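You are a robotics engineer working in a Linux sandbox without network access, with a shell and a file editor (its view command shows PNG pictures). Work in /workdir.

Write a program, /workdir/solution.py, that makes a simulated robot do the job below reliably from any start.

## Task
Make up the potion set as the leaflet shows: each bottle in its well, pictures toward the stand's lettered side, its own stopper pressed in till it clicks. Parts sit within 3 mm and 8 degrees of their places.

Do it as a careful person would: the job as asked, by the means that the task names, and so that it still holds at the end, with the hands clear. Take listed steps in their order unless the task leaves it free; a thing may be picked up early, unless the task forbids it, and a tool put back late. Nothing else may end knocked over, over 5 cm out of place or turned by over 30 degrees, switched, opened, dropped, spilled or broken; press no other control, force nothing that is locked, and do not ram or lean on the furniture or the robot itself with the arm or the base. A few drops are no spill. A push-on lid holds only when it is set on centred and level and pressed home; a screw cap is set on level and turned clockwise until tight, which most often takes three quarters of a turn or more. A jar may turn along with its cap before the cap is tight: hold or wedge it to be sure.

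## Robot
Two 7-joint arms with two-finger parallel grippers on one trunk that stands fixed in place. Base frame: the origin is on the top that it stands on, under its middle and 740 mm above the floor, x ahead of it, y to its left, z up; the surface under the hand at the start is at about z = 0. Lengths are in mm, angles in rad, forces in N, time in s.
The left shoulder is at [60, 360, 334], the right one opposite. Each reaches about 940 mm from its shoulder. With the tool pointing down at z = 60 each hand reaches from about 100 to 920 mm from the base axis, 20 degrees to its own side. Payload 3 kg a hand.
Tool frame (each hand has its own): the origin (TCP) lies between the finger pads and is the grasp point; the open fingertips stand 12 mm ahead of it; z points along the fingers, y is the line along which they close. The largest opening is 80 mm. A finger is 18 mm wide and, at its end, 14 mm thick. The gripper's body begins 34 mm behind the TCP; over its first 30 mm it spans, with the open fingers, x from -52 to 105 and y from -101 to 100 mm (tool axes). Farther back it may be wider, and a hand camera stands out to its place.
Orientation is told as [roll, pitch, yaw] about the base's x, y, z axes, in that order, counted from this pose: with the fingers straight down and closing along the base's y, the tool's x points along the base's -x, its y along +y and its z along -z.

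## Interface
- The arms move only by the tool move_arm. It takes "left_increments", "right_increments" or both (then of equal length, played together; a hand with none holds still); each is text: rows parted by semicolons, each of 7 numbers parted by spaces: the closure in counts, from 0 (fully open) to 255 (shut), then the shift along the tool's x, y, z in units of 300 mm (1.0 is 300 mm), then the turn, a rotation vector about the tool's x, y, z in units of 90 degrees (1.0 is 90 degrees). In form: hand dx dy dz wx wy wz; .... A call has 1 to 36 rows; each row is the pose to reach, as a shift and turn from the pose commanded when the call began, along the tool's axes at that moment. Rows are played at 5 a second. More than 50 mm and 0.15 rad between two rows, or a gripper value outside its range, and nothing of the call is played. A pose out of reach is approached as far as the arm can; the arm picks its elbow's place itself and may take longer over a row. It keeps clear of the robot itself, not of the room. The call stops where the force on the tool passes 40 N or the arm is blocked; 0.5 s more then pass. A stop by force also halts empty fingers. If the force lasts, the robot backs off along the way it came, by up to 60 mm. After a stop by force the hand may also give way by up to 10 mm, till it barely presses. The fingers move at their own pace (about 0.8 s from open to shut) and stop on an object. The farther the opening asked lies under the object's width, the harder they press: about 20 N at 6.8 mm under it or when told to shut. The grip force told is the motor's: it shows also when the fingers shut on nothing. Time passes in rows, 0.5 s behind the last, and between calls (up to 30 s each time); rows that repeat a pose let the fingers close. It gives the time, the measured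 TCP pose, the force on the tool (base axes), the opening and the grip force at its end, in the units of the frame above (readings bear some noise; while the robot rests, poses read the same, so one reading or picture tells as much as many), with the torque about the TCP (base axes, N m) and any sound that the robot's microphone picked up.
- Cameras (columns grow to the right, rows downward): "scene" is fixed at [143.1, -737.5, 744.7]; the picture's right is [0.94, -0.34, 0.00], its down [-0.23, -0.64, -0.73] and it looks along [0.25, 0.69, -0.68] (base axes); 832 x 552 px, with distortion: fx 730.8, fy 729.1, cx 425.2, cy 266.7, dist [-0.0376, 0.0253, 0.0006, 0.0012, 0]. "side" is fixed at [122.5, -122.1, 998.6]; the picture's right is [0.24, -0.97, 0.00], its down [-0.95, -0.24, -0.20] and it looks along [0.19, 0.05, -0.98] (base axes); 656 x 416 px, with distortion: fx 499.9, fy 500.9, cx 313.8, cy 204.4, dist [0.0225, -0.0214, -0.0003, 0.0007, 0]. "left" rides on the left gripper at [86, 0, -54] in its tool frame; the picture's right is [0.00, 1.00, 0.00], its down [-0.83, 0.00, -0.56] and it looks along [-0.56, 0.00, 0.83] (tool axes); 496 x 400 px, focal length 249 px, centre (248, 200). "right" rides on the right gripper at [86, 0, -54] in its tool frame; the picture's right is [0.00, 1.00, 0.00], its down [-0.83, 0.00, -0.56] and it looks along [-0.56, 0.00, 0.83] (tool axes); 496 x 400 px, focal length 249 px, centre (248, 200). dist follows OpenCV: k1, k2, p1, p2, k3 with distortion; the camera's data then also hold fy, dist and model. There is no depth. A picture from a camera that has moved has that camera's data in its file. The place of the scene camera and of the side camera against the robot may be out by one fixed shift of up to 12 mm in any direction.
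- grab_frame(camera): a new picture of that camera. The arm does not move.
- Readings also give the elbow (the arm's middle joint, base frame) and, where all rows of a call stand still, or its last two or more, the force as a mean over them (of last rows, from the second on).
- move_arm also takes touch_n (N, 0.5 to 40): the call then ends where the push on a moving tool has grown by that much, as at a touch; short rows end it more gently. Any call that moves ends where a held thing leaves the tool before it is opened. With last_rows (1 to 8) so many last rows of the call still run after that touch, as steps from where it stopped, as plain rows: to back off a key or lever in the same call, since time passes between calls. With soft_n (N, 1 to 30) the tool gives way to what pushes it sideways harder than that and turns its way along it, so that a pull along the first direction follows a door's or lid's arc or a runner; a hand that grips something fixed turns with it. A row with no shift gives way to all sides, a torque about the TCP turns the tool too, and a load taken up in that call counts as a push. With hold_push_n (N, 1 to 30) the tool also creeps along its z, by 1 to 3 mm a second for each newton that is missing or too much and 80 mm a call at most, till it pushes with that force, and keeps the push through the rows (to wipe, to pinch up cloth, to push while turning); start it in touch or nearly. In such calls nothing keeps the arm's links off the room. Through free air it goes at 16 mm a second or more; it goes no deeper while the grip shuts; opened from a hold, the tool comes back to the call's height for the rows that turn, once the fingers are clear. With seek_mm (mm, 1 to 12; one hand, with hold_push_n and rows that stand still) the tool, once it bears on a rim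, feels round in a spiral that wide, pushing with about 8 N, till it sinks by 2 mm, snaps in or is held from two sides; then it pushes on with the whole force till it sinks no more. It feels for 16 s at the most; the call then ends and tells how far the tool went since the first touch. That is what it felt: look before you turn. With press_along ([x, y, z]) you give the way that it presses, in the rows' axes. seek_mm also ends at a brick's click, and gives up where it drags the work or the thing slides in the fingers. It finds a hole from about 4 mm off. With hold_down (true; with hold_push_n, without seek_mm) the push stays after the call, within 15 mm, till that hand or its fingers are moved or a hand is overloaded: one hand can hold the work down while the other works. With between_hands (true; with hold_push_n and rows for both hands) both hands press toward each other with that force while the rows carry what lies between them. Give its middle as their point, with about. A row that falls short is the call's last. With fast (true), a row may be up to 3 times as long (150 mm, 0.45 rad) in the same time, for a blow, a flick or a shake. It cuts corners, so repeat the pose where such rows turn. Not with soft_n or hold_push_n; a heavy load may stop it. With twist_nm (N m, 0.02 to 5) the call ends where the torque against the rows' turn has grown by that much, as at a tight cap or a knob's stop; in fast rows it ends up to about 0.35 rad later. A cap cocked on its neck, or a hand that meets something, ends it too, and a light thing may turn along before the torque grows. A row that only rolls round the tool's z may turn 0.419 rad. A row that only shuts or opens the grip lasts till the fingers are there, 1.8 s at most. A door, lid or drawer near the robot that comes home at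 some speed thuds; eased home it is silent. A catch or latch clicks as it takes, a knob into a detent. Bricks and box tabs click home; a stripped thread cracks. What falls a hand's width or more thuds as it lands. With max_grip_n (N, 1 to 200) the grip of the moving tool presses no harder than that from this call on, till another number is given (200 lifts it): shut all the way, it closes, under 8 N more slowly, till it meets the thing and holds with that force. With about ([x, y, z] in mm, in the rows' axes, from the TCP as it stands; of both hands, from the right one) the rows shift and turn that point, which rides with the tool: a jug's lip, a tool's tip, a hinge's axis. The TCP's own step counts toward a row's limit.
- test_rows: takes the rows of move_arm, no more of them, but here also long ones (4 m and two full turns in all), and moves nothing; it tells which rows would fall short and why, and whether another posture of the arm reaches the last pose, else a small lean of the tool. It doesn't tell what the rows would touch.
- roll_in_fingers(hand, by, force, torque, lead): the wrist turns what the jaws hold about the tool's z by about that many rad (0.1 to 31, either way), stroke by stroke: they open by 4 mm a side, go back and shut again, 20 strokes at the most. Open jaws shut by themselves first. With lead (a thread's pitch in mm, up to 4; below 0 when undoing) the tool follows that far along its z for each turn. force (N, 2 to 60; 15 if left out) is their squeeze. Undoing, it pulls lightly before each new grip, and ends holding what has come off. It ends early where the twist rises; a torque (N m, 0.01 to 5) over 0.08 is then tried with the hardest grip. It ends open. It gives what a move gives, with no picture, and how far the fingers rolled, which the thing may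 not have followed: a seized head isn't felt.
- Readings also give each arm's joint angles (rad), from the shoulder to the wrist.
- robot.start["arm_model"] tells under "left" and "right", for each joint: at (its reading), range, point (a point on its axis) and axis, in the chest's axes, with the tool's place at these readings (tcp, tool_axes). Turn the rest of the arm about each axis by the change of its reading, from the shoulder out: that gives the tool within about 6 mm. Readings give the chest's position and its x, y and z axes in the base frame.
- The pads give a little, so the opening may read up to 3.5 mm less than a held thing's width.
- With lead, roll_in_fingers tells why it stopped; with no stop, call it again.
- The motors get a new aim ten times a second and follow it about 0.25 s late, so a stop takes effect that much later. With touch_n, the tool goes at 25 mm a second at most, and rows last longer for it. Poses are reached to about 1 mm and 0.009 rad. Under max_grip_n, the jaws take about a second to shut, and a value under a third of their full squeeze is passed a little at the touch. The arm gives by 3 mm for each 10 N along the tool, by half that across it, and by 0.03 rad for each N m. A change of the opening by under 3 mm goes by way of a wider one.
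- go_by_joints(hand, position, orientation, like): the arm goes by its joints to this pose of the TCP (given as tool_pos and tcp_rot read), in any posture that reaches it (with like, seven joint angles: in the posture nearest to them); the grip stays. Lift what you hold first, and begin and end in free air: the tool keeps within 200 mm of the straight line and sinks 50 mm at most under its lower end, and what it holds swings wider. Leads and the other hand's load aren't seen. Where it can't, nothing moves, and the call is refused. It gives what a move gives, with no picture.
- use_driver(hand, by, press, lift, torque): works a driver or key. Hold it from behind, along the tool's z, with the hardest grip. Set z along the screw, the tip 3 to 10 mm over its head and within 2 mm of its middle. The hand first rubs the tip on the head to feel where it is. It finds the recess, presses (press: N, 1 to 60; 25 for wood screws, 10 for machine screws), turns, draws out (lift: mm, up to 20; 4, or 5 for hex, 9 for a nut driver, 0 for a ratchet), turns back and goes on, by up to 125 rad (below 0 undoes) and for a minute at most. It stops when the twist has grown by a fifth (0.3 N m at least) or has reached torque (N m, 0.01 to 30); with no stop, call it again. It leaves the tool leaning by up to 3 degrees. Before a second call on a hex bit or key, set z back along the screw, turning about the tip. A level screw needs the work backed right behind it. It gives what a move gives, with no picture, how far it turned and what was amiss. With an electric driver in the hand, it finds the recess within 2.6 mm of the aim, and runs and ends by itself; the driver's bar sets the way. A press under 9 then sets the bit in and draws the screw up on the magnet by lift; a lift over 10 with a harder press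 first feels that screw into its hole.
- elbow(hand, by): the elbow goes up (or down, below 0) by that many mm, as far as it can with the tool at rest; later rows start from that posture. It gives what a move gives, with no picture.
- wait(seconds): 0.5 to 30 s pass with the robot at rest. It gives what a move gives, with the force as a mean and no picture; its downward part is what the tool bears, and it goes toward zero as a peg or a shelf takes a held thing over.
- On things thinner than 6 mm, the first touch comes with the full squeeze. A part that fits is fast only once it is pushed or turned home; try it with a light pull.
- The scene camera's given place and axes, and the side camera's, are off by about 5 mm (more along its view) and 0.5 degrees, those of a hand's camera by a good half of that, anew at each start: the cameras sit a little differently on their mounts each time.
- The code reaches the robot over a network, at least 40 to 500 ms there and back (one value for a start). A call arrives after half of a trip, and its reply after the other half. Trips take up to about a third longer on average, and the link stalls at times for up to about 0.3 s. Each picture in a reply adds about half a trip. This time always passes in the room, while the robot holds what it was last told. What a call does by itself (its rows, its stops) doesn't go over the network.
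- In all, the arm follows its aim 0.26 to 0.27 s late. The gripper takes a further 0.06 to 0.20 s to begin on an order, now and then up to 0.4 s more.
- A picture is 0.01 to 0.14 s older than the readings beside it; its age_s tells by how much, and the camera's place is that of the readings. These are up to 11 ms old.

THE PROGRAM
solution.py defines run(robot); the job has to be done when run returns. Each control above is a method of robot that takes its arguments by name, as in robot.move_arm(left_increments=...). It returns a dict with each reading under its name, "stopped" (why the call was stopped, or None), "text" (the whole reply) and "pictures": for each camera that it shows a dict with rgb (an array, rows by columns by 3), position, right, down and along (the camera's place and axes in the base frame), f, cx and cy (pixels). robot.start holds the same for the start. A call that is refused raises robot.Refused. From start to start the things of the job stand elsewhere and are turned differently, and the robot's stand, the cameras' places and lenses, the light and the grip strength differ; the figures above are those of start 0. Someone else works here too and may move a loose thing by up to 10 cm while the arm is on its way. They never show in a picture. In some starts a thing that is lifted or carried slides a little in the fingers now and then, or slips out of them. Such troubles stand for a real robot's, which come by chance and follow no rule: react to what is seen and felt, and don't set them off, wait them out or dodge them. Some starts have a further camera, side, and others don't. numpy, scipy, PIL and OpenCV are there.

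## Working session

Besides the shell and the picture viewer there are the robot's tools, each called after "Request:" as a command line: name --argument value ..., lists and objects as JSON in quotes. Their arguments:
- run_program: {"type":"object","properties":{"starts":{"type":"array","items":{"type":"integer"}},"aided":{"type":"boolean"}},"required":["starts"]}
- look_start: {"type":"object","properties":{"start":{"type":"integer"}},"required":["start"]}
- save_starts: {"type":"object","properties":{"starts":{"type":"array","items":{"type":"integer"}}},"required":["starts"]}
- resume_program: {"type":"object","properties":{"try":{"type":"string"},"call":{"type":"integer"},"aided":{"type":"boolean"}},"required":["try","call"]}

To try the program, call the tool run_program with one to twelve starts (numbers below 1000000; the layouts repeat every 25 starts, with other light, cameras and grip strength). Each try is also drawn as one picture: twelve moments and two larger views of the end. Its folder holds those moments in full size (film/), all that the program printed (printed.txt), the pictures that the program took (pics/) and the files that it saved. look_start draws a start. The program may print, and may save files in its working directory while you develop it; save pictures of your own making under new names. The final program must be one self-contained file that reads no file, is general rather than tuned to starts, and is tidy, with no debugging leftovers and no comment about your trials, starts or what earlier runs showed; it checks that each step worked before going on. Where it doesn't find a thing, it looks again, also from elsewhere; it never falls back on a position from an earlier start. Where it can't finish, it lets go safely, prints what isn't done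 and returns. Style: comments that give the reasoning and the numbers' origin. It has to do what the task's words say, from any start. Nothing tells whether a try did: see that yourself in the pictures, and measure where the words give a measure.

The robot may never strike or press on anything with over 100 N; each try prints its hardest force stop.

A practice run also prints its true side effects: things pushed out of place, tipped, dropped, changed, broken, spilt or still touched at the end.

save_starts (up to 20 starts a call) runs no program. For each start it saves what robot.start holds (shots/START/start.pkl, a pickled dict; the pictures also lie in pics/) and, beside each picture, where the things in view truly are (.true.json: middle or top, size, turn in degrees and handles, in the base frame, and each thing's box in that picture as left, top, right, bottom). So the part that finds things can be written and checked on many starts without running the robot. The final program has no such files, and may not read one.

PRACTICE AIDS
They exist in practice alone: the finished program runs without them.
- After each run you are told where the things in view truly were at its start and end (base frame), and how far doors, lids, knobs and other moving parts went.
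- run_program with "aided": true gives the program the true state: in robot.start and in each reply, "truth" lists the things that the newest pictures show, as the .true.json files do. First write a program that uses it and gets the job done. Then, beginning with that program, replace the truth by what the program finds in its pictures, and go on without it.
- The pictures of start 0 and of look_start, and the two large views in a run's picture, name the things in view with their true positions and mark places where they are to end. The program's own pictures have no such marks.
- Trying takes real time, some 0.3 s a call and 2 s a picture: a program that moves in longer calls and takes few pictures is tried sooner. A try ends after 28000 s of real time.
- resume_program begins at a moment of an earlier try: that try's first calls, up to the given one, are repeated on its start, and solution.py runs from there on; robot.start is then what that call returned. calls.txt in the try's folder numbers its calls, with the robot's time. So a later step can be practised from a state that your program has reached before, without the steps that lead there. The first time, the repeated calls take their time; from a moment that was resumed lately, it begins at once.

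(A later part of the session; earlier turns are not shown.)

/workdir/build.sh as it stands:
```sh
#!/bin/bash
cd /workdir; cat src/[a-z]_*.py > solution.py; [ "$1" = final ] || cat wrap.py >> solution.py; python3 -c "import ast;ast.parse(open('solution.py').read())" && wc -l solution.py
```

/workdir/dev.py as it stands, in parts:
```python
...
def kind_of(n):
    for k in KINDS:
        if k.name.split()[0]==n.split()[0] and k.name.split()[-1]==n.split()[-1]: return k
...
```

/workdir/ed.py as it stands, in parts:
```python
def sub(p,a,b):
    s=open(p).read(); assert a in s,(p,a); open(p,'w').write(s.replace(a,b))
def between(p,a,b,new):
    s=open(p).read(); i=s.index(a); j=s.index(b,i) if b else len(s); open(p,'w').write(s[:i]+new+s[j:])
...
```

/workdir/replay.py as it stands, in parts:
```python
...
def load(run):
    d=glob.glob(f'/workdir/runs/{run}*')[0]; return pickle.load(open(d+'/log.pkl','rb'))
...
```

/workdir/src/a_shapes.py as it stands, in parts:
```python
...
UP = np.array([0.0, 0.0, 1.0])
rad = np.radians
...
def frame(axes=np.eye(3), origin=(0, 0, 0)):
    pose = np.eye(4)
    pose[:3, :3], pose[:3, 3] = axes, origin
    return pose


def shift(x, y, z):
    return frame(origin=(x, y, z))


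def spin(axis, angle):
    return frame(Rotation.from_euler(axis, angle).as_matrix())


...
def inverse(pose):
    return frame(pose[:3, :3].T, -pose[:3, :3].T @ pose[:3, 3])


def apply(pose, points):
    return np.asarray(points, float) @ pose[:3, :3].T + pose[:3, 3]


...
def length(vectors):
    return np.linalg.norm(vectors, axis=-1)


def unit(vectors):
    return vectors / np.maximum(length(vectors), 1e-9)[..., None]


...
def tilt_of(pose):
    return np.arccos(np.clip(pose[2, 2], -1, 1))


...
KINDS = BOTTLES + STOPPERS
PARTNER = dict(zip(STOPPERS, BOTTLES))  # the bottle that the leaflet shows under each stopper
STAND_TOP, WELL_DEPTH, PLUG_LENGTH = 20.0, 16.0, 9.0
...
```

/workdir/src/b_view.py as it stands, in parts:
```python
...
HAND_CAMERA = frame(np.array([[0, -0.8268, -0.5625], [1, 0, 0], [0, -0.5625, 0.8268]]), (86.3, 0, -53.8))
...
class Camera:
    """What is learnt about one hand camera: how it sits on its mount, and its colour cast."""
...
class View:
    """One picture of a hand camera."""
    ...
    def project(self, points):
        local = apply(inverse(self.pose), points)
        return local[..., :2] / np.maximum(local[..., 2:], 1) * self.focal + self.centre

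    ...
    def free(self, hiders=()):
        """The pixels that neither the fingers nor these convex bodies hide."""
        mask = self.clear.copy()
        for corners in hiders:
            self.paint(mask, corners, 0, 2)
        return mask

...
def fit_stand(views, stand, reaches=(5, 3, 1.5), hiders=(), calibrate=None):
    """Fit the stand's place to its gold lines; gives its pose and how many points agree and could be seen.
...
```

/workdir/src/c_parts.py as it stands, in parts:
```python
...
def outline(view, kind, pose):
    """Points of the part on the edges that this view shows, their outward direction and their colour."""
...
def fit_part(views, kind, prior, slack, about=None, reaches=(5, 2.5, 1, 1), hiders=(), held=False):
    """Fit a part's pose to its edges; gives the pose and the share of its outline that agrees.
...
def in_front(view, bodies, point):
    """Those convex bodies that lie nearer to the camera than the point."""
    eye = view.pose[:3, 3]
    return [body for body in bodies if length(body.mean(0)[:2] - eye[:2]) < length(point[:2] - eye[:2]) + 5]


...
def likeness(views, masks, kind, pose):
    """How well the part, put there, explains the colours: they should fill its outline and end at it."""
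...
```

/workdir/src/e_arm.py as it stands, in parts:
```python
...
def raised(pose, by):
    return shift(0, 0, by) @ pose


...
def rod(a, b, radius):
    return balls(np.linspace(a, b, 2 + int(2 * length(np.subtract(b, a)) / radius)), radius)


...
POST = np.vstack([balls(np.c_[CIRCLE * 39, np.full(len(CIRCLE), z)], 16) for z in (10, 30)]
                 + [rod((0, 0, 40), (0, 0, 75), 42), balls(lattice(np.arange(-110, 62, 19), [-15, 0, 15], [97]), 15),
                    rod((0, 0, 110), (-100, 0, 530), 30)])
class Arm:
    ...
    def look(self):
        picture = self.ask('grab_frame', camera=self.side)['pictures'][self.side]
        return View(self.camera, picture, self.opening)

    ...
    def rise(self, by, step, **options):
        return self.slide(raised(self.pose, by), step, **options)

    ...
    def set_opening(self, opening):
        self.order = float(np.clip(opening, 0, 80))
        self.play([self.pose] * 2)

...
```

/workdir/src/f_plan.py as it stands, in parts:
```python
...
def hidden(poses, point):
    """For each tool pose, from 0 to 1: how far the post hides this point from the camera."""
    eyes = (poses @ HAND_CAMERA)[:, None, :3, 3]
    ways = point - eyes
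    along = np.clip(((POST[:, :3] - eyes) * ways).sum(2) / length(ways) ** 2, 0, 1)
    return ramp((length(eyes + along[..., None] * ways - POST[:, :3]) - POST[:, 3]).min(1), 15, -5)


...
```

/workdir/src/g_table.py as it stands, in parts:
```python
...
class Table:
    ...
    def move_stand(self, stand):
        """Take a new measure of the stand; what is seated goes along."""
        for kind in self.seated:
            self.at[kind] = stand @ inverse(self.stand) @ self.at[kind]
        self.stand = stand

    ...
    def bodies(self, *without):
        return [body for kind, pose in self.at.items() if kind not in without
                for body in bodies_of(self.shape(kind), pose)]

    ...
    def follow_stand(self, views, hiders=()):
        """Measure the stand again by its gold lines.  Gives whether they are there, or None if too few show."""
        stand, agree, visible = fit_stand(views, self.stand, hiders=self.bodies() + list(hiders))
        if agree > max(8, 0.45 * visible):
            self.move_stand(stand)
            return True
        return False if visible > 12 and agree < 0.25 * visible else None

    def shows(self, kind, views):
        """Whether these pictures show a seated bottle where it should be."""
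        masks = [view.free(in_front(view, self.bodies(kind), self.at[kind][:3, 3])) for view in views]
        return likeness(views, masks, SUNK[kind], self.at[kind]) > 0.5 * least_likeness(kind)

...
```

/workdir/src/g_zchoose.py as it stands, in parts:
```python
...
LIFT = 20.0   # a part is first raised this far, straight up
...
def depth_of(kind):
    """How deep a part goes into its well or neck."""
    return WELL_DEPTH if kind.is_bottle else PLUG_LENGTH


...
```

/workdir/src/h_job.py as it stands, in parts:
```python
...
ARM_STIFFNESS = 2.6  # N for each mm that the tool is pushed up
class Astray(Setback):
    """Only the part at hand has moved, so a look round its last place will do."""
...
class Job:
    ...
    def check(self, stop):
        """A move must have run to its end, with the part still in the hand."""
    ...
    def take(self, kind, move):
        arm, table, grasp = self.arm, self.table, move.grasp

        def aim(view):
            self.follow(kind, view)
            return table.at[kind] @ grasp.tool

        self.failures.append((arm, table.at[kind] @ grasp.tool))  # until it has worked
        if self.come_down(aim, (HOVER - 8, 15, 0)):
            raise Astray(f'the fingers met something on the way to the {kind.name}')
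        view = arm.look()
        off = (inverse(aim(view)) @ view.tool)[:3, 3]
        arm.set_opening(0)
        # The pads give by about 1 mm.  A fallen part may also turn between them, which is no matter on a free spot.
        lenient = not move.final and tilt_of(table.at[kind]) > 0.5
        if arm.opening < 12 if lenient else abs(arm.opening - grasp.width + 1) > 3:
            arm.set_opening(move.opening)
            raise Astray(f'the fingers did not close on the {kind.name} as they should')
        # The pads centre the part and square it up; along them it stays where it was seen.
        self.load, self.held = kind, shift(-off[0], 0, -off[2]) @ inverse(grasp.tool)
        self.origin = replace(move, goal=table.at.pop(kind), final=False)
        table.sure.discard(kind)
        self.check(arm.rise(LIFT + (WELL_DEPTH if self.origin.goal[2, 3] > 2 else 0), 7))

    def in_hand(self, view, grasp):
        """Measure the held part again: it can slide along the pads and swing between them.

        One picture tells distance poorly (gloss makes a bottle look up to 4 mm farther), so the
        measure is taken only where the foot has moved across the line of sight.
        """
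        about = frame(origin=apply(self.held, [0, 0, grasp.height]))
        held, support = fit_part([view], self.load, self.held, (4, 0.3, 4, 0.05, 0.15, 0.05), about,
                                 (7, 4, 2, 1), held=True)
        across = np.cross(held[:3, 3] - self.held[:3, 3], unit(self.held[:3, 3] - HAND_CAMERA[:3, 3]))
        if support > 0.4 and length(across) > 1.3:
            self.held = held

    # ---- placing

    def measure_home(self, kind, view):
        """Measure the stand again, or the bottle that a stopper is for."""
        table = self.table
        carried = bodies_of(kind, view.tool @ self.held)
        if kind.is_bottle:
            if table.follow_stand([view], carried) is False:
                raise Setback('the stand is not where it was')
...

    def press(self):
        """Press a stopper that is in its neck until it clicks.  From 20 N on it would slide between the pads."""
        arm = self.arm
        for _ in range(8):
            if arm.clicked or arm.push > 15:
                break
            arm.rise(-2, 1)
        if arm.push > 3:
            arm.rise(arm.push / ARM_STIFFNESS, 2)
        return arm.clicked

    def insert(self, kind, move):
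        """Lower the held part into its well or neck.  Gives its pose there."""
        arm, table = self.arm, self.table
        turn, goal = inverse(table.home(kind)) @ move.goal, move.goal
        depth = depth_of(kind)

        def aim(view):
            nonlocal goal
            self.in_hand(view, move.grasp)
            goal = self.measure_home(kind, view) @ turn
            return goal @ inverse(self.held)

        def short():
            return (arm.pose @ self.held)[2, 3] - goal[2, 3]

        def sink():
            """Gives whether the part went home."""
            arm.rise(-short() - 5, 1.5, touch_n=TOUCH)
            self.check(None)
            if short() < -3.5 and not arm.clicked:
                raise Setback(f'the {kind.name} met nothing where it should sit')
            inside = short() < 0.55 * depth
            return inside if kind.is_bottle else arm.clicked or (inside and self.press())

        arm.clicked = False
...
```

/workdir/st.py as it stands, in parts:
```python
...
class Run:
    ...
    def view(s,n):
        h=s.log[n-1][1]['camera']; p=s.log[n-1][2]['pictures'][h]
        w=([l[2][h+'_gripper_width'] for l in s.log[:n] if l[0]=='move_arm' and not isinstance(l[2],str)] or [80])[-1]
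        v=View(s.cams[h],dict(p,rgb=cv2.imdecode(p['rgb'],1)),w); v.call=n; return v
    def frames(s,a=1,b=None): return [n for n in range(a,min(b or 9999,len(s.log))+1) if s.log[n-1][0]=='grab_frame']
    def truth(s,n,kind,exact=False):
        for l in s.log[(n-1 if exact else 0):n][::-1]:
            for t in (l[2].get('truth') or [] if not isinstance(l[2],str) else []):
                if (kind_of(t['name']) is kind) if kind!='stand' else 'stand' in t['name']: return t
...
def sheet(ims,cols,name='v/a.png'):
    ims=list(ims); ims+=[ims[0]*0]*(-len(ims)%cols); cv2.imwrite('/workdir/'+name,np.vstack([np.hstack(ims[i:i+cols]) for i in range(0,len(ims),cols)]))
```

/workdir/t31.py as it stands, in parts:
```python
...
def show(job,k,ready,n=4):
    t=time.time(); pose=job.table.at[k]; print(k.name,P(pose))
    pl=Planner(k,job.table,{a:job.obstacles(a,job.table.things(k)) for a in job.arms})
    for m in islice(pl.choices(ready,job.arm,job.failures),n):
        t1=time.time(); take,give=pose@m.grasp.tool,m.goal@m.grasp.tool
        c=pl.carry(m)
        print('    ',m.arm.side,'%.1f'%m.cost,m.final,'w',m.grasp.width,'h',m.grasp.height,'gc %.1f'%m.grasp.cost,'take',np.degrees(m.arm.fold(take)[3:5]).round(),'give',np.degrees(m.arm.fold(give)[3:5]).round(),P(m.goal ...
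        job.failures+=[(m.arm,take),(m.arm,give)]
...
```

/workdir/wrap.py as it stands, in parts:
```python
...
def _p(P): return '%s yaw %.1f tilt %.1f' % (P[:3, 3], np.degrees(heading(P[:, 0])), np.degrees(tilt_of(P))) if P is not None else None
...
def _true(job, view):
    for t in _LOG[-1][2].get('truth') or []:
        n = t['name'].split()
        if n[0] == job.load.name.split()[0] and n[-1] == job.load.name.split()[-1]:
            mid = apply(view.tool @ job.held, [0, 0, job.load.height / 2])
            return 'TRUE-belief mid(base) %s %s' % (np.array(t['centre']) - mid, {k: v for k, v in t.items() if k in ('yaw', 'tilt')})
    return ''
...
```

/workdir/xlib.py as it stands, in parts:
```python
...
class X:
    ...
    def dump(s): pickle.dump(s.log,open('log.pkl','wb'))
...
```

```bash
cd /workdir && cat > t42.py <<'E'
exec(open('/workdir/st.py').read())
D=pickle.load(open('v/inhand.pkl','rb')); K={k.name:k for k in KINDS}
def mk(x):
    h=list(x['pic'])[0]; p=x['pic'][h]; return View(Camera(*x['cam'],True),dict(p,rgb=cv2.imdecode(p['rgb'],1)),x['w'])
def one(view,kind,start,hiders,slack=(4, 0.3, 4, 0.05, 0.15, 0.05),reaches=(7,4,2,1)):
    s=-start[:3,3]@start[:3,2]
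    about=frame(origin=apply(start,[0,0,s]))
    return fit_part([view],kind,start,slack,about,reaches,hiders,held=True)
if __name__=='__main__':
    out=[]; t0=time.time()
    for x in D:
        if x['k']>2: continue
        v=mk(x); kind=K[x['kind']]; T=x['true'].copy(); T[1,3]=0
        rec=dict(x,pic=None,hiders=None,fits={})
        for d in (-27,-18,-9,-4,0,4,9,18,27):
            start=inverse(v.tool)@raised(v.tool@T,d)
            P,s=one(v,kind,start,x['hiders'])
            L=likeness([v],[v.free(in_front(v,x['hiders'],(v.tool@P)[:3,3]))],kind,v.tool@P)
            rec['fits'][d]=((v.tool@P)[:3,3]-(v.tool@T)[:3,3],np.degrees(tilt_of(v.tool@P)),s,L)
        out.append(rec)
    pickle.dump(out,open('v/inhand_fits.pkl','wb')); print(time.time()-t0,len(out))
E
python3 t42.py; cat > t43.py <<'E'
import pickle,numpy as np
np.set_printoptions(precision=2,suppress=True,linewidth=200)
O=pickle.load(open('v/inhand_fits.pkl','rb'))
for name in sorted({o['kind'] for o in O}):
    S=[o for o in O if o['kind']==name]
    e0=np.array([o['fits'][0][0] for o in S]); s0=np.array([o['fits'][0][2] for o in S]); L0=np.array([o['fits'][0][3] for o in S])
    print(name,len(S),'lat p50/95/max',np.percentile(np.hypot(*e0.T[:2]),[50,95,100]),'z',np.percentile(e0[:,2],[0,5,50,95,100]),'sup',np.percentile(s0,[0,5,50]),'L',np.percentile(L0,[0,5,50]))
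    for d in (-27,-18,-9,-4,4,9,18,27):
        good=np.array([np.linalg.norm(o['fits'][d][0]-o['fits'][0][0])<2.5 for o in S])
        ds=np.array([o['fits'][d][2]-o['fits'][0][2] for o in S])[~good]; dl=np.array([o['fits'][d][3]-o['fits'][0][3] for o in S])[~good]
        print('   ',d,'conv %.2f'%good.mean(),'false: dsup',np.percentile(ds,[50,90,100]) if len(ds) else '','dL',np.percentile(dl,[50,90,100]) if len(dl) else '')
E
python3 t43.py
```

```text
82.40988516807556 251
crystal stopper 30 lat p50/95/max [0.61 2.35 3.15] z [-3.58 -2.32 -0.1   0.86  1.51] sup [0.31 0.36 0.67] L [0.46 0.6  0.7 ]
    -27 conv 0.00 false: dsup [-0.62 -0.21  0.12] dL [-0.97 -0.73 -0.28]
    -18 conv 0.00 false: dsup [-0.59 -0.3   0.05] dL [-1.06 -0.6  -0.09]
    -9 conv 0.53 false: dsup [-0.05  0.03  0.07] dL [-0.03  0.02  0.02]
    -4 conv 0.80 false: dsup [0.03 0.08 0.11] dL [-0.    0.02  0.02]
    4 conv 0.90 false: dsup [-0.06 -0.01  0.  ] dL [-0.01  0.    0.01]
    9 conv 0.50 false: dsup [-0.09  0.01  0.13] dL [-0.03  0.01  0.02]
    18 conv 0.00 false: dsup [-0.42 -0.05 -0.03] dL [-0.53 -0.32 -0.02]
    27 conv 0.00 false: dsup [-0.65 -0.42 -0.17] dL [-1.64 -0.38 -0.14]
eyeball stopper 29 lat p50/95/max [0.64 1.3  1.96] z [-0.86 -0.82  0.31  1.1   1.19] sup [0.65 0.69 0.84] L [-0.26 -0.24  0.17]
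    -27 conv 0.00 false: dsup [-0.68 -0.49 -0.42] dL [-0.3   0.03  0.3 ]
    -18 conv 0.00 false: dsup [-0.62 -0.53 -0.4 ] dL [-0.23 -0.    0.25]
    -9 conv 0.41 false: dsup [-0.54 -0.46 -0.41] dL [-0.16  0.08  0.12]
    -4 conv 1.00 false: dsup  dL 
    4 conv 0.97 false: dsup [-0.14 -0.14 -0.14] dL [-0.02 -0.02 -0.02]
    9 conv 0.55 false: dsup [-0.33 -0.18 -0.12] dL [0.09 0.18 0.22]
    18 conv 0.00 false: dsup [-0.64 -0.49 -0.46] dL [-0.35  0.18  0.19]
    27 conv 0.00 false: dsup [-0.72 -0.58 -0.52] dL [-0.77  0.09  0.26]
oval bottle 33 lat p50/95/max [0.96 6.18 8.85] z [-3.71 -3.45 -0.35  0.87  1.22] sup [0.39 0.47 0.76] L [0.55 0.56 0.63]
    -27 conv 0.00 false: dsup [-0.35 -0.16 -0.13] dL [-0.3  -0.22 -0.18]
    -18 conv 0.00 false: dsup [-0.27 -0.09  0.07] dL [-0.23 -0.13 -0.1 ]
    -9 conv 0.18 false: dsup [-0.23 -0.08 -0.01] dL [-0.24 -0.07 -0.06]
    -4 conv 0.73 false: dsup [-0.09 -0.    0.04] dL [-0.05  0.02  0.05]
    4 conv 0.79 false: dsup [-0.04  0.06  0.08] dL [-0.01 -0.01 -0.  ]
    9 conv 0.33 false: dsup [-0.04  0.03  0.11] dL [-0.02  0.    0.03]
    18 conv 0.00 false: dsup [-0.28 -0.07  0.03] dL [-0.33 -0.03 -0.01]
    27 conv 0.00 false: dsup [-0.39 -0.2  -0.16] dL [-0.46 -0.13 -0.01]
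pumpkin stopper 32 lat p50/95/max [1.08 2.47 3.08] z [-2.52 -1.94 -1.03  0.1   0.62] sup [0.59 0.62 0.74] L [0.59 0.63 0.7 ]
    -27 conv 0.00 false: dsup [-0.67 -0.53 -0.42] dL [-0.76 -0.68 -0.67]
    -18 conv 0.00 false: dsup [-0.59 -0.5  -0.45] dL [-0.79 -0.62 -0.48]
    -9 conv 0.56 false: dsup [-0.55 -0.42 -0.36] dL [-0.57 -0.49 -0.44]
    -4 conv 0.94 false: dsup [0.08 0.11 0.12] dL [-0.01 -0.01 -0.01]
    4 conv 1.00 false: dsup  dL 
    9 conv 0.34 false: dsup [-0.29 -0.11 -0.04] dL [-0.15 -0.04  0.03]
    18 conv 0.00 false: dsup [-0.63 -0.41 -0.34] dL [-1.31 -0.81 -0.61]
    27 conv 0.00 false: dsup [-0.63 -0.43 -0.36] dL [-1.58 -1.1  -1.03]
round bottle 33 lat p50/95/max [0.77 2.44 2.99] z [-3.98 -3.48 -1.26  0.13  0.36] sup [0.51 0.53 0.74] L [0.54 0.59 0.69]
    -27 conv 0.00 false: dsup [-0.42 -0.24 -0.12] dL [-0.46 -0.42 -0.38]
    -18 conv 0.00 false: dsup [-0.36 -0.21 -0.11] dL [-0.36 -0.28 -0.25]
    -9 conv 0.18 false: dsup [-0.38 -0.23 -0.06] dL [-0.29 -0.05 -0.04]
    -4 conv 0.91 false: dsup [-0.15 -0.12 -0.11] dL [-0.01  0.01  0.01]
    4 conv 0.97 false: dsup [0.08 0.08 0.08] dL [-0.03 -0.03 -0.03]
    9 conv 0.64 false: dsup [-0.16  0.09  0.1 ] dL [-0.07 -0.04 -0.01]
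    18 conv 0.03 false: dsup [-0.32 -0.17  0.02] dL [-0.41 -0.04  0.02]
    27 conv 0.00 false: dsup [-0.58 -0.4  -0.25] dL [-0.7  -0.45 -0.06]
six-sided bottle 31 lat p50/95/max [0.58 2.01 8.86] z [-1.71 -1.35 -0.08  0.69  1.03] sup [0.59 0.66 0.82] L [0.42 0.43 0.56]
    -27 conv 0.00 false: dsup [-0.53 -0.38 -0.33] dL [-0.41 -0.23 -0.21]
    -18 conv 0.00 false: dsup [-0.46 -0.34 -0.23] dL [-0.33 -0.22 -0.09]
    -9 conv 0.32 false: dsup [-0.32 -0.18 -0.15] dL [-0.09 -0.01  0.  ]
    -4 conv 0.71 false: dsup [-0.26 -0.23 -0.21] dL [-0.    0.01  0.02]
    4 conv 0.94 false: dsup [0.05 0.06 0.06] dL [0.01 0.02 0.03]
    9 conv 0.94 false: dsup [-0.17 -0.17 -0.17] dL [0.01 0.02 0.03]
    18 conv 0.19 false: dsup [-0.34 -0.18  0.1 ] dL [-0.56 -0.14  0.03]
    27 conv 0.00 false: dsup [-0.48 -0.35 -0.07] dL [-0.65 -0.44 -0.04]
square bottle 32 lat p50/95/max [0.68 2.47 5.38] z [-3.73 -1.9  -0.34  0.27  0.53] sup [0.36 0.43 0.73] L [0.43 0.57 0.64]
    -27 conv 0.00 false: dsup [-0.44 -0.22 -0.14] dL [-0.44 -0.25 -0.18]
    -18 conv 0.00 false: dsup [-0.23 -0.12 -0.06] dL [-0.24 -0.18 -0.12]
    -9 conv 0.12 false: dsup [-0.2  -0.07  0.07] dL [-0.11 -0.04  0.  ]
    -4 conv 0.66 false: dsup [-0.12 -0.03 -0.01] dL [0.01 0.07 0.08]
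    4 conv 0.81 false: dsup [0.07 0.13 0.17] dL [-0.04 -0.02 -0.01]
    9 conv 0.69 false: dsup [-0.06  0.14  0.22] dL [-0.03 -0.01 -0.  ]
    18 conv 0.19 false: dsup [-0.2 -0.1  0.2] dL [-0.07 -0.    0.03]
    27 conv 0.00 false: dsup [-0.37 -0.25  0.36] dL [-0.55 -0.13 -0.07]
toadstool stopper 31 lat p50/95/max [0.58 1.33 1.81] z [-1.04 -0.64  0.11  0.8   1.12] sup [0.68 0.7  0.82] L [0.23 0.25 0.39]
    -27 conv 0.00 false: dsup [-0.71 -0.6  -0.53] dL [-0.41 -0.32 -0.25]
    -18 conv 0.00 false: dsup [-0.67 -0.52 -0.4 ] dL [-0.47 -0.35 -0.28]
    -9 conv 0.29 false: dsup [-0.56 -0.46 -0.37] dL [-0.3  -0.15 -0.09]
    -4 conv 1.00 false: dsup  dL 
    4 conv 1.00 false: dsup  dL 
    9 conv 0.19 false: dsup [-0.65 -0.51 -0.49] dL [-0.37 -0.16  0.13]
    18 conv 0.00 false: dsup [-0.64 -0.56 -0.52] dL [-0.34 -0.19 -0.13]
    27 conv 0.00 false: dsup [-0.68 -0.6  -0.53] dL [-0.72 -0.53 -0.25]
```

```bash
cd /workdir && cat > t44.py <<'E'
src=open('t42.py').read().split("if __name__")[0]; exec(src)
O=pickle.load(open('v/inhand_fits.pkl','rb')); X={(x['run'],x['n']):x for x in D}
O=sorted(O,key=lambda o:-np.hypot(*o['fits'][0][0][:2]))[:12]; ims=[]
for o in O:
    x=X[o['run'],o['n']]; v=mk(x); kind=K[x['kind']]; T=x['true'].copy(); T[1,3]=0
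    P,s=one(v,kind,T,x['hiders'])
    print(o['run'],o['n'],o['kind'],o['mode'],'tilt',o['tilt'],o['fits'][0],'lean',round(np.degrees(np.arcsin(T[0,2]))))
    im=v.raw[:,:,::-1].copy(); m=v.free(in_front(v,x['hiders'],(v.tool@T)[:3,3])); im=np.uint8(255*(im/255)**.7); im[m==0]=im[m==0]//2+np.uint8([40,0,0])
    im=cv2.resize(im,None,fx=2,fy=2,interpolation=cv2.INTER_CUBIC)
    for Q,c in((T,(0,255,0)),(P,(255,0,255))):
        for p in v.project(apply(v.tool@Q,outline(v,kind,v.tool@Q)[0]))[::2]: cv2.circle(im,tuple(np.int32(p*2+.5)),1,c,-1)
    im=im[280:,346:646].copy(); cv2.putText(im,str(o['n']),(2,14),0,.5,(0,255,255)); ims.append(im)
sheet(ims,6)
E
python3 t44.py
```

```text
020_start18 545 six-sided bottle set_down tilt 1 (array([ 5.86, -6.64,  1.03]), np.float64(8.756590390005254), np.float64(0.6666666666666666), np.float64(0.557339527971062)) lean 40
022_start23 193 oval bottle insert tilt 3 (array([ 0.62, -8.83, -3.05]), np.float64(5.425889107240975), np.float64(0.3894723931035209), np.float64(0.5693168775341878)) lean -32
022_start23 191 oval bottle insert tilt 0 (array([ 0.78, -6.4 , -3.71]), np.float64(0.8841065145943637), np.float64(0.41442454324086003), np.float64(0.6136179810422699)) lean -30
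017_start23 151 oval bottle insert tilt 0 (array([ 0.69, -5.96, -2.33]), np.float64(5.131552468174479), np.float64(0.5771498840661116), np.float64(0.6934008982631865)) lean -30
017_start18 473 square bottle insert tilt 0 (array([-5.36, -0.48, -3.73]), np.float64(5.326788844268919), np.float64(0.42487441465713216), np.float64(0.4312444630202041)) lean -20
022_start18 275 oval bottle insert tilt 1 (array([-1.75, -3.38, -3.21]), np.float64(0.9327975140541874), np.float64(0.6084985696298458), np.float64(0.5609587525757254)) lean -20
017_start23 153 oval bottle insert tilt 0 (array([ 0.26, -3.58, -1.43]), np.float64(2.519102960664774), np.float64(0.6223744357451945), np.float64(0.691577716176399)) lean -30
017_start9 215 crystal stopper insert tilt 1 (array([-2.29,  2.17, -3.58]), np.float64(3.328731199252374), np.float64(0.6811430283480107), np.float64(0.7015013675942324)) lean 0
023_start5 440 square bottle set_down tilt 4 (array([-3.1 ,  0.42,  0.02]), np.float64(3.8755069789062704), np.float64(0.9001803627974695), np.float64(0.7670812745428386)) lean -21
020_start18 328 pumpkin stopper set_down tilt 4 (array([ 0.71, -3.  , -2.52]), np.float64(5.629716464124276), np.float64(0.7211580784156404), np.float64(0.7648653974409028)) lean 0
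020_start16 183 round bottle insert tilt 0 (array([-2.99, -0.  , -3.24]), np.float64(1.774388686325524), np.float64(0.5774834437086093), np.float64(0.696542746364436)) lean -10
017_start9 213 crystal stopper insert tilt 2 (array([-2.03,  2.05, -3.11]), np.float64(1.3341755716456698), np.float64(0.6378133807623244), np.float64(0.6935678855814238)) lean 0
```

View /workdir/v/a.png

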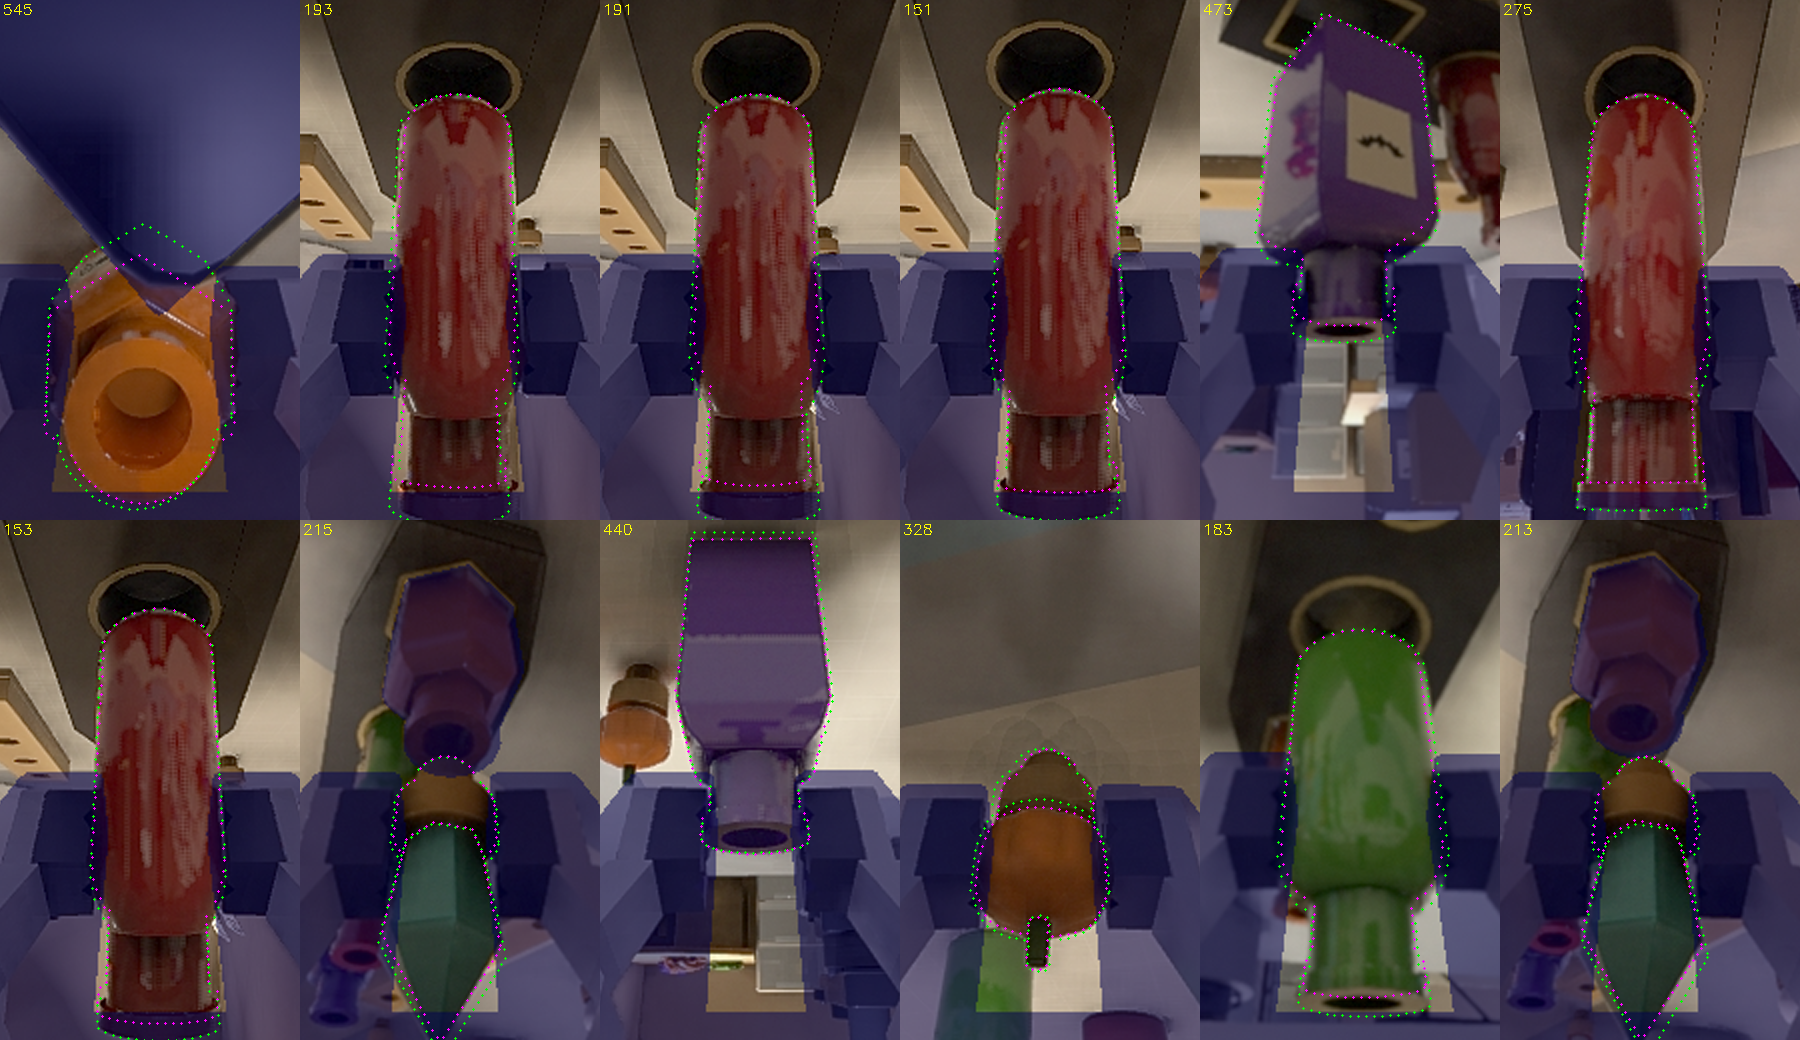

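```bash
cd /workdir && cat > t45.py <<'E'
exec(open('/workdir/st.py').read())
import re,sys
for d in sorted(glob.glob('runs/01[67]*')+glob.glob('runs/02*')):
    if not os.path.exists(d+'/states.pkl') or '019' in d: continue
    r=Run(d[5:])
    if not r.states: continue
    rows=[]
    for line in open(d+'/trace.txt'):
        m=re.match(r'\[(\d+)\] >> (place) (\S+ \S+)',line)
        if m: n0=int(m[1]); kind=kind_of(m[3]); a=r.frames(1,n0)[-1]; first=True
        m=re.match(r'\[(\d+)\] in_hand',line)
        if m and first:
            first=False; b=int(m[1]); ta,tb=r.truth(a,kind,True),r.truth(b,kind,True)
            if not ta or not tb: continue
            va,vb=r.view(a),r.view(b)
            ca,cb=apply(inverse(va.tool),ta['centre']),apply(inverse(vb.tool),tb['centre'])
            dd=cb-ca; g=vb.tool[:3,:3].T@-UP; g0=va.tool[:3,:3].T@-UP
            if np.hypot(dd[0],dd[2])>1.6 or tb.get('tilt',0)>3: print(d[5:],a,b,kind.name,'d(tool)',dd,'gravity',g0[[0,2]],g[[0,2]],'tilt',ta.get('tilt'),tb.get('tilt'))
            rows.append(np.hypot(dd[0],dd[2]))
    print('  ',d[5:],len(rows),'median %.1f'%np.median(rows) if rows else '')
E
python3 t45.py
```

```text
   016_start1 9 median 0.7
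016_start2 239 245 crystal stopper d(tool) [ 0.11 -0.16 -0.76] gravity [0.29 0.96] [0.28 0.96] tilt 94 95
   016_start2 9 median 0.5
   016_start3 8 median 0.6
   017_start16 7 median 0.5
017_start18 398 404 round bottle d(tool) [-1.14  1.77  4.44] gravity [-0.  1.] [0. 1.] tilt 0 0
   017_start18 7 median 0.7
017_start21 225 231 crystal stopper d(tool) [-0.14 -1.64 -0.94] gravity [0.29 0.96] [0.28 0.96] tilt 94 95
   017_start21 9 median 0.6
   017_start23 7 median 0.7
   017_start9 8 median 0.8
020_start16 100 106 eyeball stopper d(tool) [ 0.74  0.03 -0.49] gravity [-0.01  1.  ] [0.04 1.  ] tilt 89 86
   020_start16 9 median 0.8
020_start18 136 142 crystal stopper d(tool) [-5.41  3.92 -0.06] gravity [0.17 0.99] [0.18 0.98] tilt 94 93
020_start18 322 328 pumpkin stopper d(tool) [1.05 1.29 1.78] gravity [0. 1.] [-0.  1.] tilt 0 4
020_start18 747 753 square bottle d(tool) [-1.7   0.16 -0.21] gravity [-0.18  0.98] [-0.17  0.99] tilt 0 0
020_start18 851 857 pumpkin stopper d(tool) [-1.7   1.24  3.08] gravity [0. 1.] [-0.  1.] tilt 0 4
   020_start18 10 median 0.9
   020_start23 1 median 1.0
022_start18 111 117 crystal stopper d(tool) [-4.39  3.95 -0.19] gravity [0.17 0.98] [0.17 0.98] tilt 94 92
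022_start18 267 273 oval bottle d(tool) [2.05 1.16 3.54] gravity [0.34 0.94] [0.34 0.94] tilt 0 0
   022_start18 11 median 1.1
   022_start23 9 median 0.5
   023_start10 12 median 0.6
023_start4 152 158 oval bottle d(tool) [-1.53  0.16  5.51] gravity [-0.5   0.87] [-0.5   0.86] tilt 0 0
023_start4 216 222 crystal stopper d(tool) [ 1.19  1.04 -1.83] gravity [0.18 0.98] [0.18 0.98] tilt 0 0
   023_start4 8 median 0.8
023_start5 127 131 round bottle d(tool) [-0.27 -0.26  2.39] gravity [0.01 1.  ] [0.01 1.  ] tilt 1 0
023_start5 407 413 square bottle d(tool) [ 9.69  0.28 26.27] gravity [0.34 0.94] [0.34 0.94] tilt 0 2
023_start5 431 440 square bottle d(tool) [ 4.48 -0.25  1.87] gravity [0.24 0.97] [0.37 0.93] tilt 3 4
   023_start5 14 median 0.9
   023_start6 8 median 0.8
   023_start7 8 median 0.5
   023_start8 8 median 0.7
```

```bash
cd /workdir && cat > t46.py <<'E'
src=open('t42.py').read().split("if __name__")[0]; exec(src)
import sys
def old(view,kind,held,hiders):
    P,s=one(view,kind,held,())
    across=np.cross(P[:3,3]-held[:3,3],unit(held[:3,3]-HAND_CAMERA[:3,3]))
    return P if s>0.4 and length(across)>1.3 else held
def new(view,kind,held,hiders,slack,pen,thr=1.3):
    up=view.tool[2,:3]; y=unit(np.cross(up,np.cross([0,1,0],up))); about=frame(np.c_[np.cross(y,up),y,up])
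    fits=[]
    for drop in (0,7,14,21,28):
        P,s=fit_part([view],kind,shift(*-drop*up)@held,slack,about,(6,3,1.5,1),hiders,held=True)
        fits.append((s-pen*(drop>0),P))
    s,P=max(fits,key=score_of)
    across=np.cross(P[:3,3]-held[:3,3],unit(held[:3,3]-HAND_CAMERA[:3,3]))
    return P if s>0.35 and length(across)>thr else held
M={'old':old,'a':lambda *a:new(*a,(0.8,.3,4,.03,.05,.04),.08),'b':lambda *a:new(*a,(0.5,.3,4,.02,.025,.04),.08)}
M={k:M[k] for k in sys.argv[1].split(',')} if len(sys.argv)>1 else M
rng=np.random.default_rng(0); R={}
for i,x in enumerate(D):
    if x['k']>1 or x['tilt']>1 or (x['run'],x['n'])==('020_start18',545): continue
    v=mk(x); kind=K[x['kind']]; T=x['true'].copy(); T[1,3]=0
    for d,sw in ((0,0),(3,0),(5,0),(11,0),(25,0),(3,4),(3,-4)):
        if d>15 and not kind.is_bottle: continue
        if sw and kind.is_bottle and i%2: continue
        start=shift(rng.normal()*.5,0,0)@spin('y',rad(sw))@inverse(v.tool)@raised(v.tool@T,d)
        for m,f in M.items():
            P=f(v,kind,start,x['hiders']); e=(v.tool@P-v.tool@T)[:3,3]
            R.setdefault((kind.is_bottle,d,sw,m),[]).append((np.hypot(*e[:2]),abs(e[2]),np.degrees(tilt_of(v.tool@P))))
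for k in sorted(R):
    a=np.array(R[k]); print(k,len(a),'lat',np.percentile(a[:,0],[50,90,100]),'z',np.percentile(a[:,1],[50,90,100]),'tilt',np.percentile(a[:,2],[50,90,100]))
E
(python3 t46.py old,a > v/o1.txt &  python3 t46.py b > v/o2.txt; wait); sort v/o1.txt v/o2.txt
```

```text
(np.False_, 0, 0, 'a') 55 lat [0.35 0.77 1.  ] z [0.06 0.31 1.45] tilt [0.   0.   1.51]
(np.False_, 0, 0, 'b') 55 lat [0.36 0.79 1.  ] z [0.06 0.39 4.4 ] tilt [0.  0.  0.9]
(np.False_, 0, 0, 'old') 55 lat [0.35 0.78 1.  ] z [0.06 0.25 1.45] tilt [0.   0.   3.02]
(np.False_, 11, 0, 'a') 55 lat [0.55 0.96 1.84] z [ 0.4   1.13 11.26] tilt [0.74 1.97 3.19]
(np.False_, 11, 0, 'b') 55 lat [0.42 0.8  1.52] z [ 0.44  1.09 11.26] tilt [0.49 1.16 2.22]
(np.False_, 11, 0, 'old') 55 lat [0.48 4.54 7.06] z [10.99 11.15 11.63] tilt [0.   3.08 8.21]
(np.False_, 3, -4, 'a') 55 lat [0.57 1.25 1.5 ] z [0.49 1.31 2.89] tilt [1.2  3.   4.11]
(np.False_, 3, -4, 'b') 55 lat [1.09 1.7  2.54] z [0.58 1.32 2.89] tilt [2.93 3.66 4.  ]
(np.False_, 3, -4, 'old') 55 lat [0.78 1.34 2.63] z [0.49 1.7  2.89] tilt [1.27 3.6  6.94]
(np.False_, 3, 0, 'a') 55 lat [0.53 1.19 2.14] z [0.5  2.37 3.32] tilt [0.7  1.8  3.34]
(np.False_, 3, 0, 'b') 55 lat [0.46 0.94 1.84] z [0.54 3.   3.34] tilt [0.39 1.03 2.33]
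(np.False_, 3, 0, 'old') 55 lat [0.67 1.32 2.59] z [0.58 3.06 3.34] tilt [0.91 2.36 7.  ]
(np.False_, 3, 4, 'a') 55 lat [1.15 2.13 3.  ] z [0.67 3.1  8.98] tilt [2.36 3.99 3.99]
(np.False_, 3, 4, 'b') 55 lat [1.25 1.94 2.37] z [0.44 2.4  3.57] tilt [3.11 3.99 4.06]
(np.False_, 3, 4, 'old') 55 lat [1.17 2.4  3.8 ] z [1.32 3.11 3.61] tilt [3.62 3.99 7.08]
(np.False_, 5, 0, 'a') 55 lat [0.51 0.95 1.94] z [0.43 1.21 5.16] tilt [0.66 1.8  3.49]
(np.False_, 5, 0, 'b') 55 lat [0.39 0.79 1.26] z [0.42 1.22 5.16] tilt [0.33 1.04 2.34]
(np.False_, 5, 0, 'old') 55 lat [0.65 1.33 2.75] z [0.54 1.74 5.37] tilt [0.91 2.57 7.06]
(np.True_, 0, 0, 'a') 65 lat [0.37 0.7  1.31] z [0.03 0.25 3.38] tilt [0.   0.   1.28]
(np.True_, 0, 0, 'b') 65 lat [0.36 0.68 1.16] z [0.03 0.25 3.46] tilt [0.   0.   0.59]
(np.True_, 0, 0, 'old') 65 lat [0.36 0.68 1.26] z [0.03 0.24 2.59] tilt [0.   0.   3.19]
(np.True_, 11, 0, 'a') 65 lat [0.52 1.48 2.58] z [ 0.56  1.93 10.88] tilt [0.57 1.86 3.75]
(np.True_, 11, 0, 'b') 65 lat [0.39 1.14 2.21] z [0.53 1.58 3.65] tilt [0.44 1.06 1.65]
(np.True_, 11, 0, 'old') 65 lat [0.86 3.01 6.15] z [ 1.14 10.45 11.13] tilt [0.87 3.56 8.38]
(np.True_, 25, 0, 'a') 65 lat [0.61 1.34 3.5 ] z [0.38 1.74 9.34] tilt [0.73 1.46 4.21]
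(np.True_, 25, 0, 'b') 65 lat [0.52 1.   2.21] z [0.43 1.63 3.19] tilt [0.35 1.04 1.29]
(np.True_, 25, 0, 'old') 65 lat [0.5  1.2  7.92] z [24.99 25.13 25.25] tilt [ 0.    1.07 10.57]
(np.True_, 3, -4, 'a') 31 lat [0.73 1.83 3.92] z [0.43 1.27 2.42] tilt [0.97 2.73 4.81]
(np.True_, 3, -4, 'b') 31 lat [1.54 2.42 3.79] z [0.85 1.81 3.8 ] tilt [2.37 3.45 4.77]
(np.True_, 3, -4, 'old') 31 lat [0.65 2.8  6.54] z [0.66 2.48 3.31] tilt [0.94 2.8  6.24]
(np.True_, 3, 0, 'a') 65 lat [0.61 1.21 3.52] z [0.68 3.   3.14] tilt [0.33 1.22 3.89]
(np.True_, 3, 0, 'b') 65 lat [0.47 1.   2.6 ] z [0.66 3.   3.14] tilt [0.12 0.77 2.59]
(np.True_, 3, 0, 'old') 65 lat [0.64 2.29 6.18] z [1.16 3.08 3.49] tilt [0.76 2.54 3.47]
(np.True_, 3, 4, 'a') 31 lat [2.62 3.37 4.03] z [3.08 3.29 5.25] tilt [3.99 3.99 3.99]
(np.True_, 3, 4, 'b') 31 lat [2.77 3.37 4.42] z [3.07 3.29 7.08] tilt [3.99 3.99 3.99]
(np.True_, 3, 4, 'old') 31 lat [2.77 3.45 5.82] z [3.08 3.2  3.53] tilt [3.99 3.99 3.99]
(np.True_, 5, 0, 'a') 65 lat [0.57 1.34 2.85] z [0.41 1.91 5.44] tilt [0.54 1.29 2.87]
(np.True_, 5, 0, 'b') 65 lat [0.49 0.86 1.76] z [0.5  1.53 5.44] tilt [0.31 0.99 1.76]
(np.True_, 5, 0, 'old') 65 lat [0.67 2.27 6.28] z [0.69 3.18 5.44] tilt [0.91 3.27 5.27]
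```

```bash
cd /workdir && cp -r src src_bak24 && cat ed.py && cat > e1.py <<'E'
exec(open('/workdir/ed.py').read())
Z='/workdir/src/g_zchoose.py'
between(H,"    def in_hand(self, view, grasp):","    # ---- placing",'''    def in_hand(self, view):
        """Measure the held part again.  Gives how far it has moved in the fingers.

        A part slides down under its weight, a little or all the way to its top, and hardly swings.  One
        picture tells distance poorly, so the measure is taken only where the foot has moved across the line of sight.
        """
        up = view.tool[2, :3]
        ahead = unit(np.cross([0, 1, 0], up))
        about, before, fits = frame(np.c_[ahead, np.cross(up, ahead), up]), self.held[:3, 3], []
        for drop in (0, 7, 14, 21, 28):
            held, support = fit_part([view], self.load, shift(*-drop * up) @ self.held, (0.6, 0.3, 4, 0.02, 0.035, 0.04),
                                     about, (6, 3, 1.5, 1), self.table.bodies(), held=True)
            fits.append((support - 0.08 * (drop > 0), held))
        support, held = max(fits, key=score_of)
        if support > 0.35 and length(np.cross(held[:3, 3] - before, unit(before - HAND_CAMERA[:3, 3]))) > 1.3:
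            self.held = held
        return length(self.held[:3, 3] - before)

''')
sub(H,'''        self.check(arm.rise(LIFT + (WELL_DEPTH if self.origin.goal[2, 3] > 2 else 0), 7))
''','''        self.check(arm.rise(LIFT + (WELL_DEPTH if self.origin.goal[2, 3] > 2 else 0), 7))
        if self.in_hand(arm.look()) > LIFT / 2:
            raise Astray(f'the {kind.name} slid in the fingers')
''')
sub(H,"            self.in_hand(view, move.grasp)\n            goal =","            self.in_hand(view)\n            goal =")
sub(H,"            self.in_hand(view, move.grasp)\n            return move.goal","            self.in_hand(view)\n            return move.goal")
between(H,"    def press(self):","    def insert(",'''    def press(self):
        """Press a stopper that is in its neck until it clicks.  From 20 N on it would slide between the pads."""
        arm = self.arm
        for _ in range(8):
            if arm.clicked or arm.push > 15:
                break
            arm.rise(-2, 1)
        if arm.push > 3:
            arm.rise(arm.push / ARM_STIFFNESS, 2)
        return arm.clicked

    def hold_higher(self, opening):
        """Move the fingers 4 mm up a stopper that stands in its neck."""
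        arm, part = self.arm, self.arm.pose @ self.held
        arm.set_opening(opening)
        arm.rise(4, 2)
        arm.set_opening(0)
        self.held = inverse(arm.pose) @ part
        self.check(None)

''')
sub(H,'''            inside = short() < 0.55 * depth
            return inside if kind.is_bottle else arm.clicked or (inside and self.press())
''','''            if kind.is_bottle or short() > 0.55 * depth:
                return arm.clicked if not kind.is_bottle else short() < 0.55 * depth
            # Fingers that are no farther apart than the bottle's lip is wide may have come down on it.
            if not self.press() and arm.opening < 21 and short() > 0:
                self.hold_higher(move.opening)
            return arm.clicked
''')
E
sed -n 1,5p /dev/null
```

```text
def sub(p,a,b):
    s=open(p).read(); assert a in s,(p,a); open(p,'w').write(s.replace(a,b))
def between(p,a,b,new):
    s=open(p).read(); i=s.index(a); j=s.index(b,i) if b else len(s); open(p,'w').write(s[:i]+new+s[j:])
A,B,C,D,E,F,G,H,W=['/workdir/src/'+n+'.py' for n in 'a_shapes b_view c_parts d_room e_arm f_plan g_table h_job'.split()]+['/workdir/wrap.py']
```

```bash
cd /workdir && python3 - <<'E'
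s=open('e1.py').read()
s=s[:s.index('between(H,"    def press(self):"')]
s+=r"""
sub(H,'''    def insert(self, kind, move):''','''    def press_home(self, opening):
        """+'"""'+r"""Press; fingertips that may have come down on the bottle's lip take hold again 4 mm higher."""+'"""'+r"""
        arm = self.arm
        if not self.press() and apply(inverse(self.held), [(-9, 0, 12), (9, 0, 12)])[:, 2].min() < PLUG_LENGTH + 3:
            part = arm.pose @ self.held
            arm.set_opening(opening)
            arm.rise(4, 2)
            arm.set_opening(0)
            self.held = inverse(arm.pose) @ part
            self.check(None)
            self.press()
        return arm.clicked

    def insert(self, kind, move):''')
sub(H,"(inside and self.press())","(inside and self.press_home(move.opening))")
sub(F,"[(14, 8, anyhow, 0), (14, 4, anyhow, 0.5)]","[(16, 8, anyhow, 0), (17, 4, anyhow, 1)]")
sub(F,'''def hidden(poses, point):
    """+'"""'+r"""For each tool pose, from 0 to 1: how far the post hides this point from the camera."""+'"""'+r"""''','''def hidden(poses, point, behind=POST):
    """+'"""'+r"""For each tool pose, from 0 to 1: how far these balls hide a point from the camera."""+'"""'+r"""''')
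sub(F,"((POST[:, :3] - eyes) * ways)","((behind[:, :3] - eyes) * ways)")
sub(F,"ways - POST[:, :3]) - POST[:, 3]).min(1), 15, -5)","ways - behind[:, :3]) - behind[:, 3]).min(1), 15, -5)")
sub(Z,'''                # A short turn of the wrist''','''                if final:
                    costs += 4 * self.blindness(ends, goals[0]).reshape(costs.shape)
                # A short turn of the wrist''')
sub(Z,'''    def moves(self, pose, goals''','''    def blindness(self, poses, goal):
        """+'"""'+r"""How far the part's well or neck is hidden from the camera, when the tool is just above these poses."""+'"""'+r"""
        depth = depth_of(self.kind)
        beside = [rod(*apply(self.table.at[other], [(0, 0, 10), (0, 0, other.height - 5)]), 12)
                  for other in self.table.seated if other is not PARTNER.get(self.kind)]
        return hidden(raised(poses, depth + 9), goal[:3, 3] + depth * UP, np.vstack([POST] + beside))

    def moves(self, pose, goals''')
between(G,"    def follow_stand(","    def shows(",'''    def follow_stand(self, views, hiders=()):
        """+'"""'+r"""Measure the stand again by its gold lines.  Gives whether it is still there, or None if that doesn't show."""+'"""'+r"""
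        stand, agree, visible = fit_stand(views, self.stand, hiders=self.bodies() + list(hiders))
        if agree > max(8, 0.45 * visible):
            self.move_stand(stand)
            return True
        return False if visible > 12 and agree < 0.25 * visible and not self.shows_set(views) else None

    def shows_set(self, views):
        """+'"""'+r"""Bottles in their wells hide the gold lines, but vouch for the stand themselves."""+'"""'+r"""
        return any(self.shows(kind, views) for kind in self.seated if kind.is_bottle)

''')
sub(G,'''Find the stand, first where it was.  Once bottles hide its gold lines, they vouch for it instead.''','''Find the stand, first where it was.  Gives whether it was found.''')
sub(G,"stand is not None or any(self.shows(kind, views) for kind in self.seated if kind.is_bottle)","stand is not None or self.shows_set(views)")
sub(W,"lambda r, s, view, *a: 'belief %s %s' % (_p(s.held), _true(s, view))","lambda r, s, view, *a: 'belief %s %s moved %.1f' % (_p(s.held), _true(s, view), r)")
sub(W,"if len(v) < 2 else None)","if len(v) < 2 and not k.get('held') else None)")
"""
open('e1.py','w').write(s)
E
python3 e1.py && ./build.sh && cat t31.py | head -30
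```

```text
2182 solution.py
exec(open('st.py').read())
from itertools import islice
def P(p): return '%s yaw %.0f tilt %.0f'%(p[:3,3].round(),np.degrees(heading(p[:,2] if tilt_of(p)>.1 else p[:,0])),np.degrees(tilt_of(p)))
def show(job,k,ready,n=4):
    t=time.time(); pose=job.table.at[k]; print(k.name,P(pose))
    pl=Planner(k,job.table,{a:job.obstacles(a,job.table.things(k)) for a in job.arms})
    for m in islice(pl.choices(ready,job.arm,job.failures),n):
        t1=time.time(); take,give=pose@m.grasp.tool,m.goal@m.grasp.tool
        c=pl.carry(m)
        print('    ',m.arm.side,'%.1f'%m.cost,m.final,'w',m.grasp.width,'h',m.grasp.height,'gc %.1f'%m.grasp.cost,'take',np.degrees(m.arm.fold(take)[3:5]).round(),'give',np.degrees(m.arm.fold(give)[3:5]).round(),P(m.goal),'carry',c and len(c),'%.1f s + %.1f'%(t1-t,time.time()-t1)); t=time.time()
        job.failures+=[(m.arm,take),(m.arm,give)]
if __name__=='__main__':
    show(Run('020_start18').job(166),BOTTLES[0],True,8)
    show(Run('020_start18').job(487),BOTTLES[0],False)
    show(Run('020_start18').job(588),BOTTLES[0],False)
    show(Run('020_start23').job(74),BOTTLES[0],True)
    show(Run('017_start23').job(202),STOPPERS[0],True,8)
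    show(Run('017_start18').job(140),BOTTLES[0],False)
    print(sorted(Run('020_start23').states)[:5])
```

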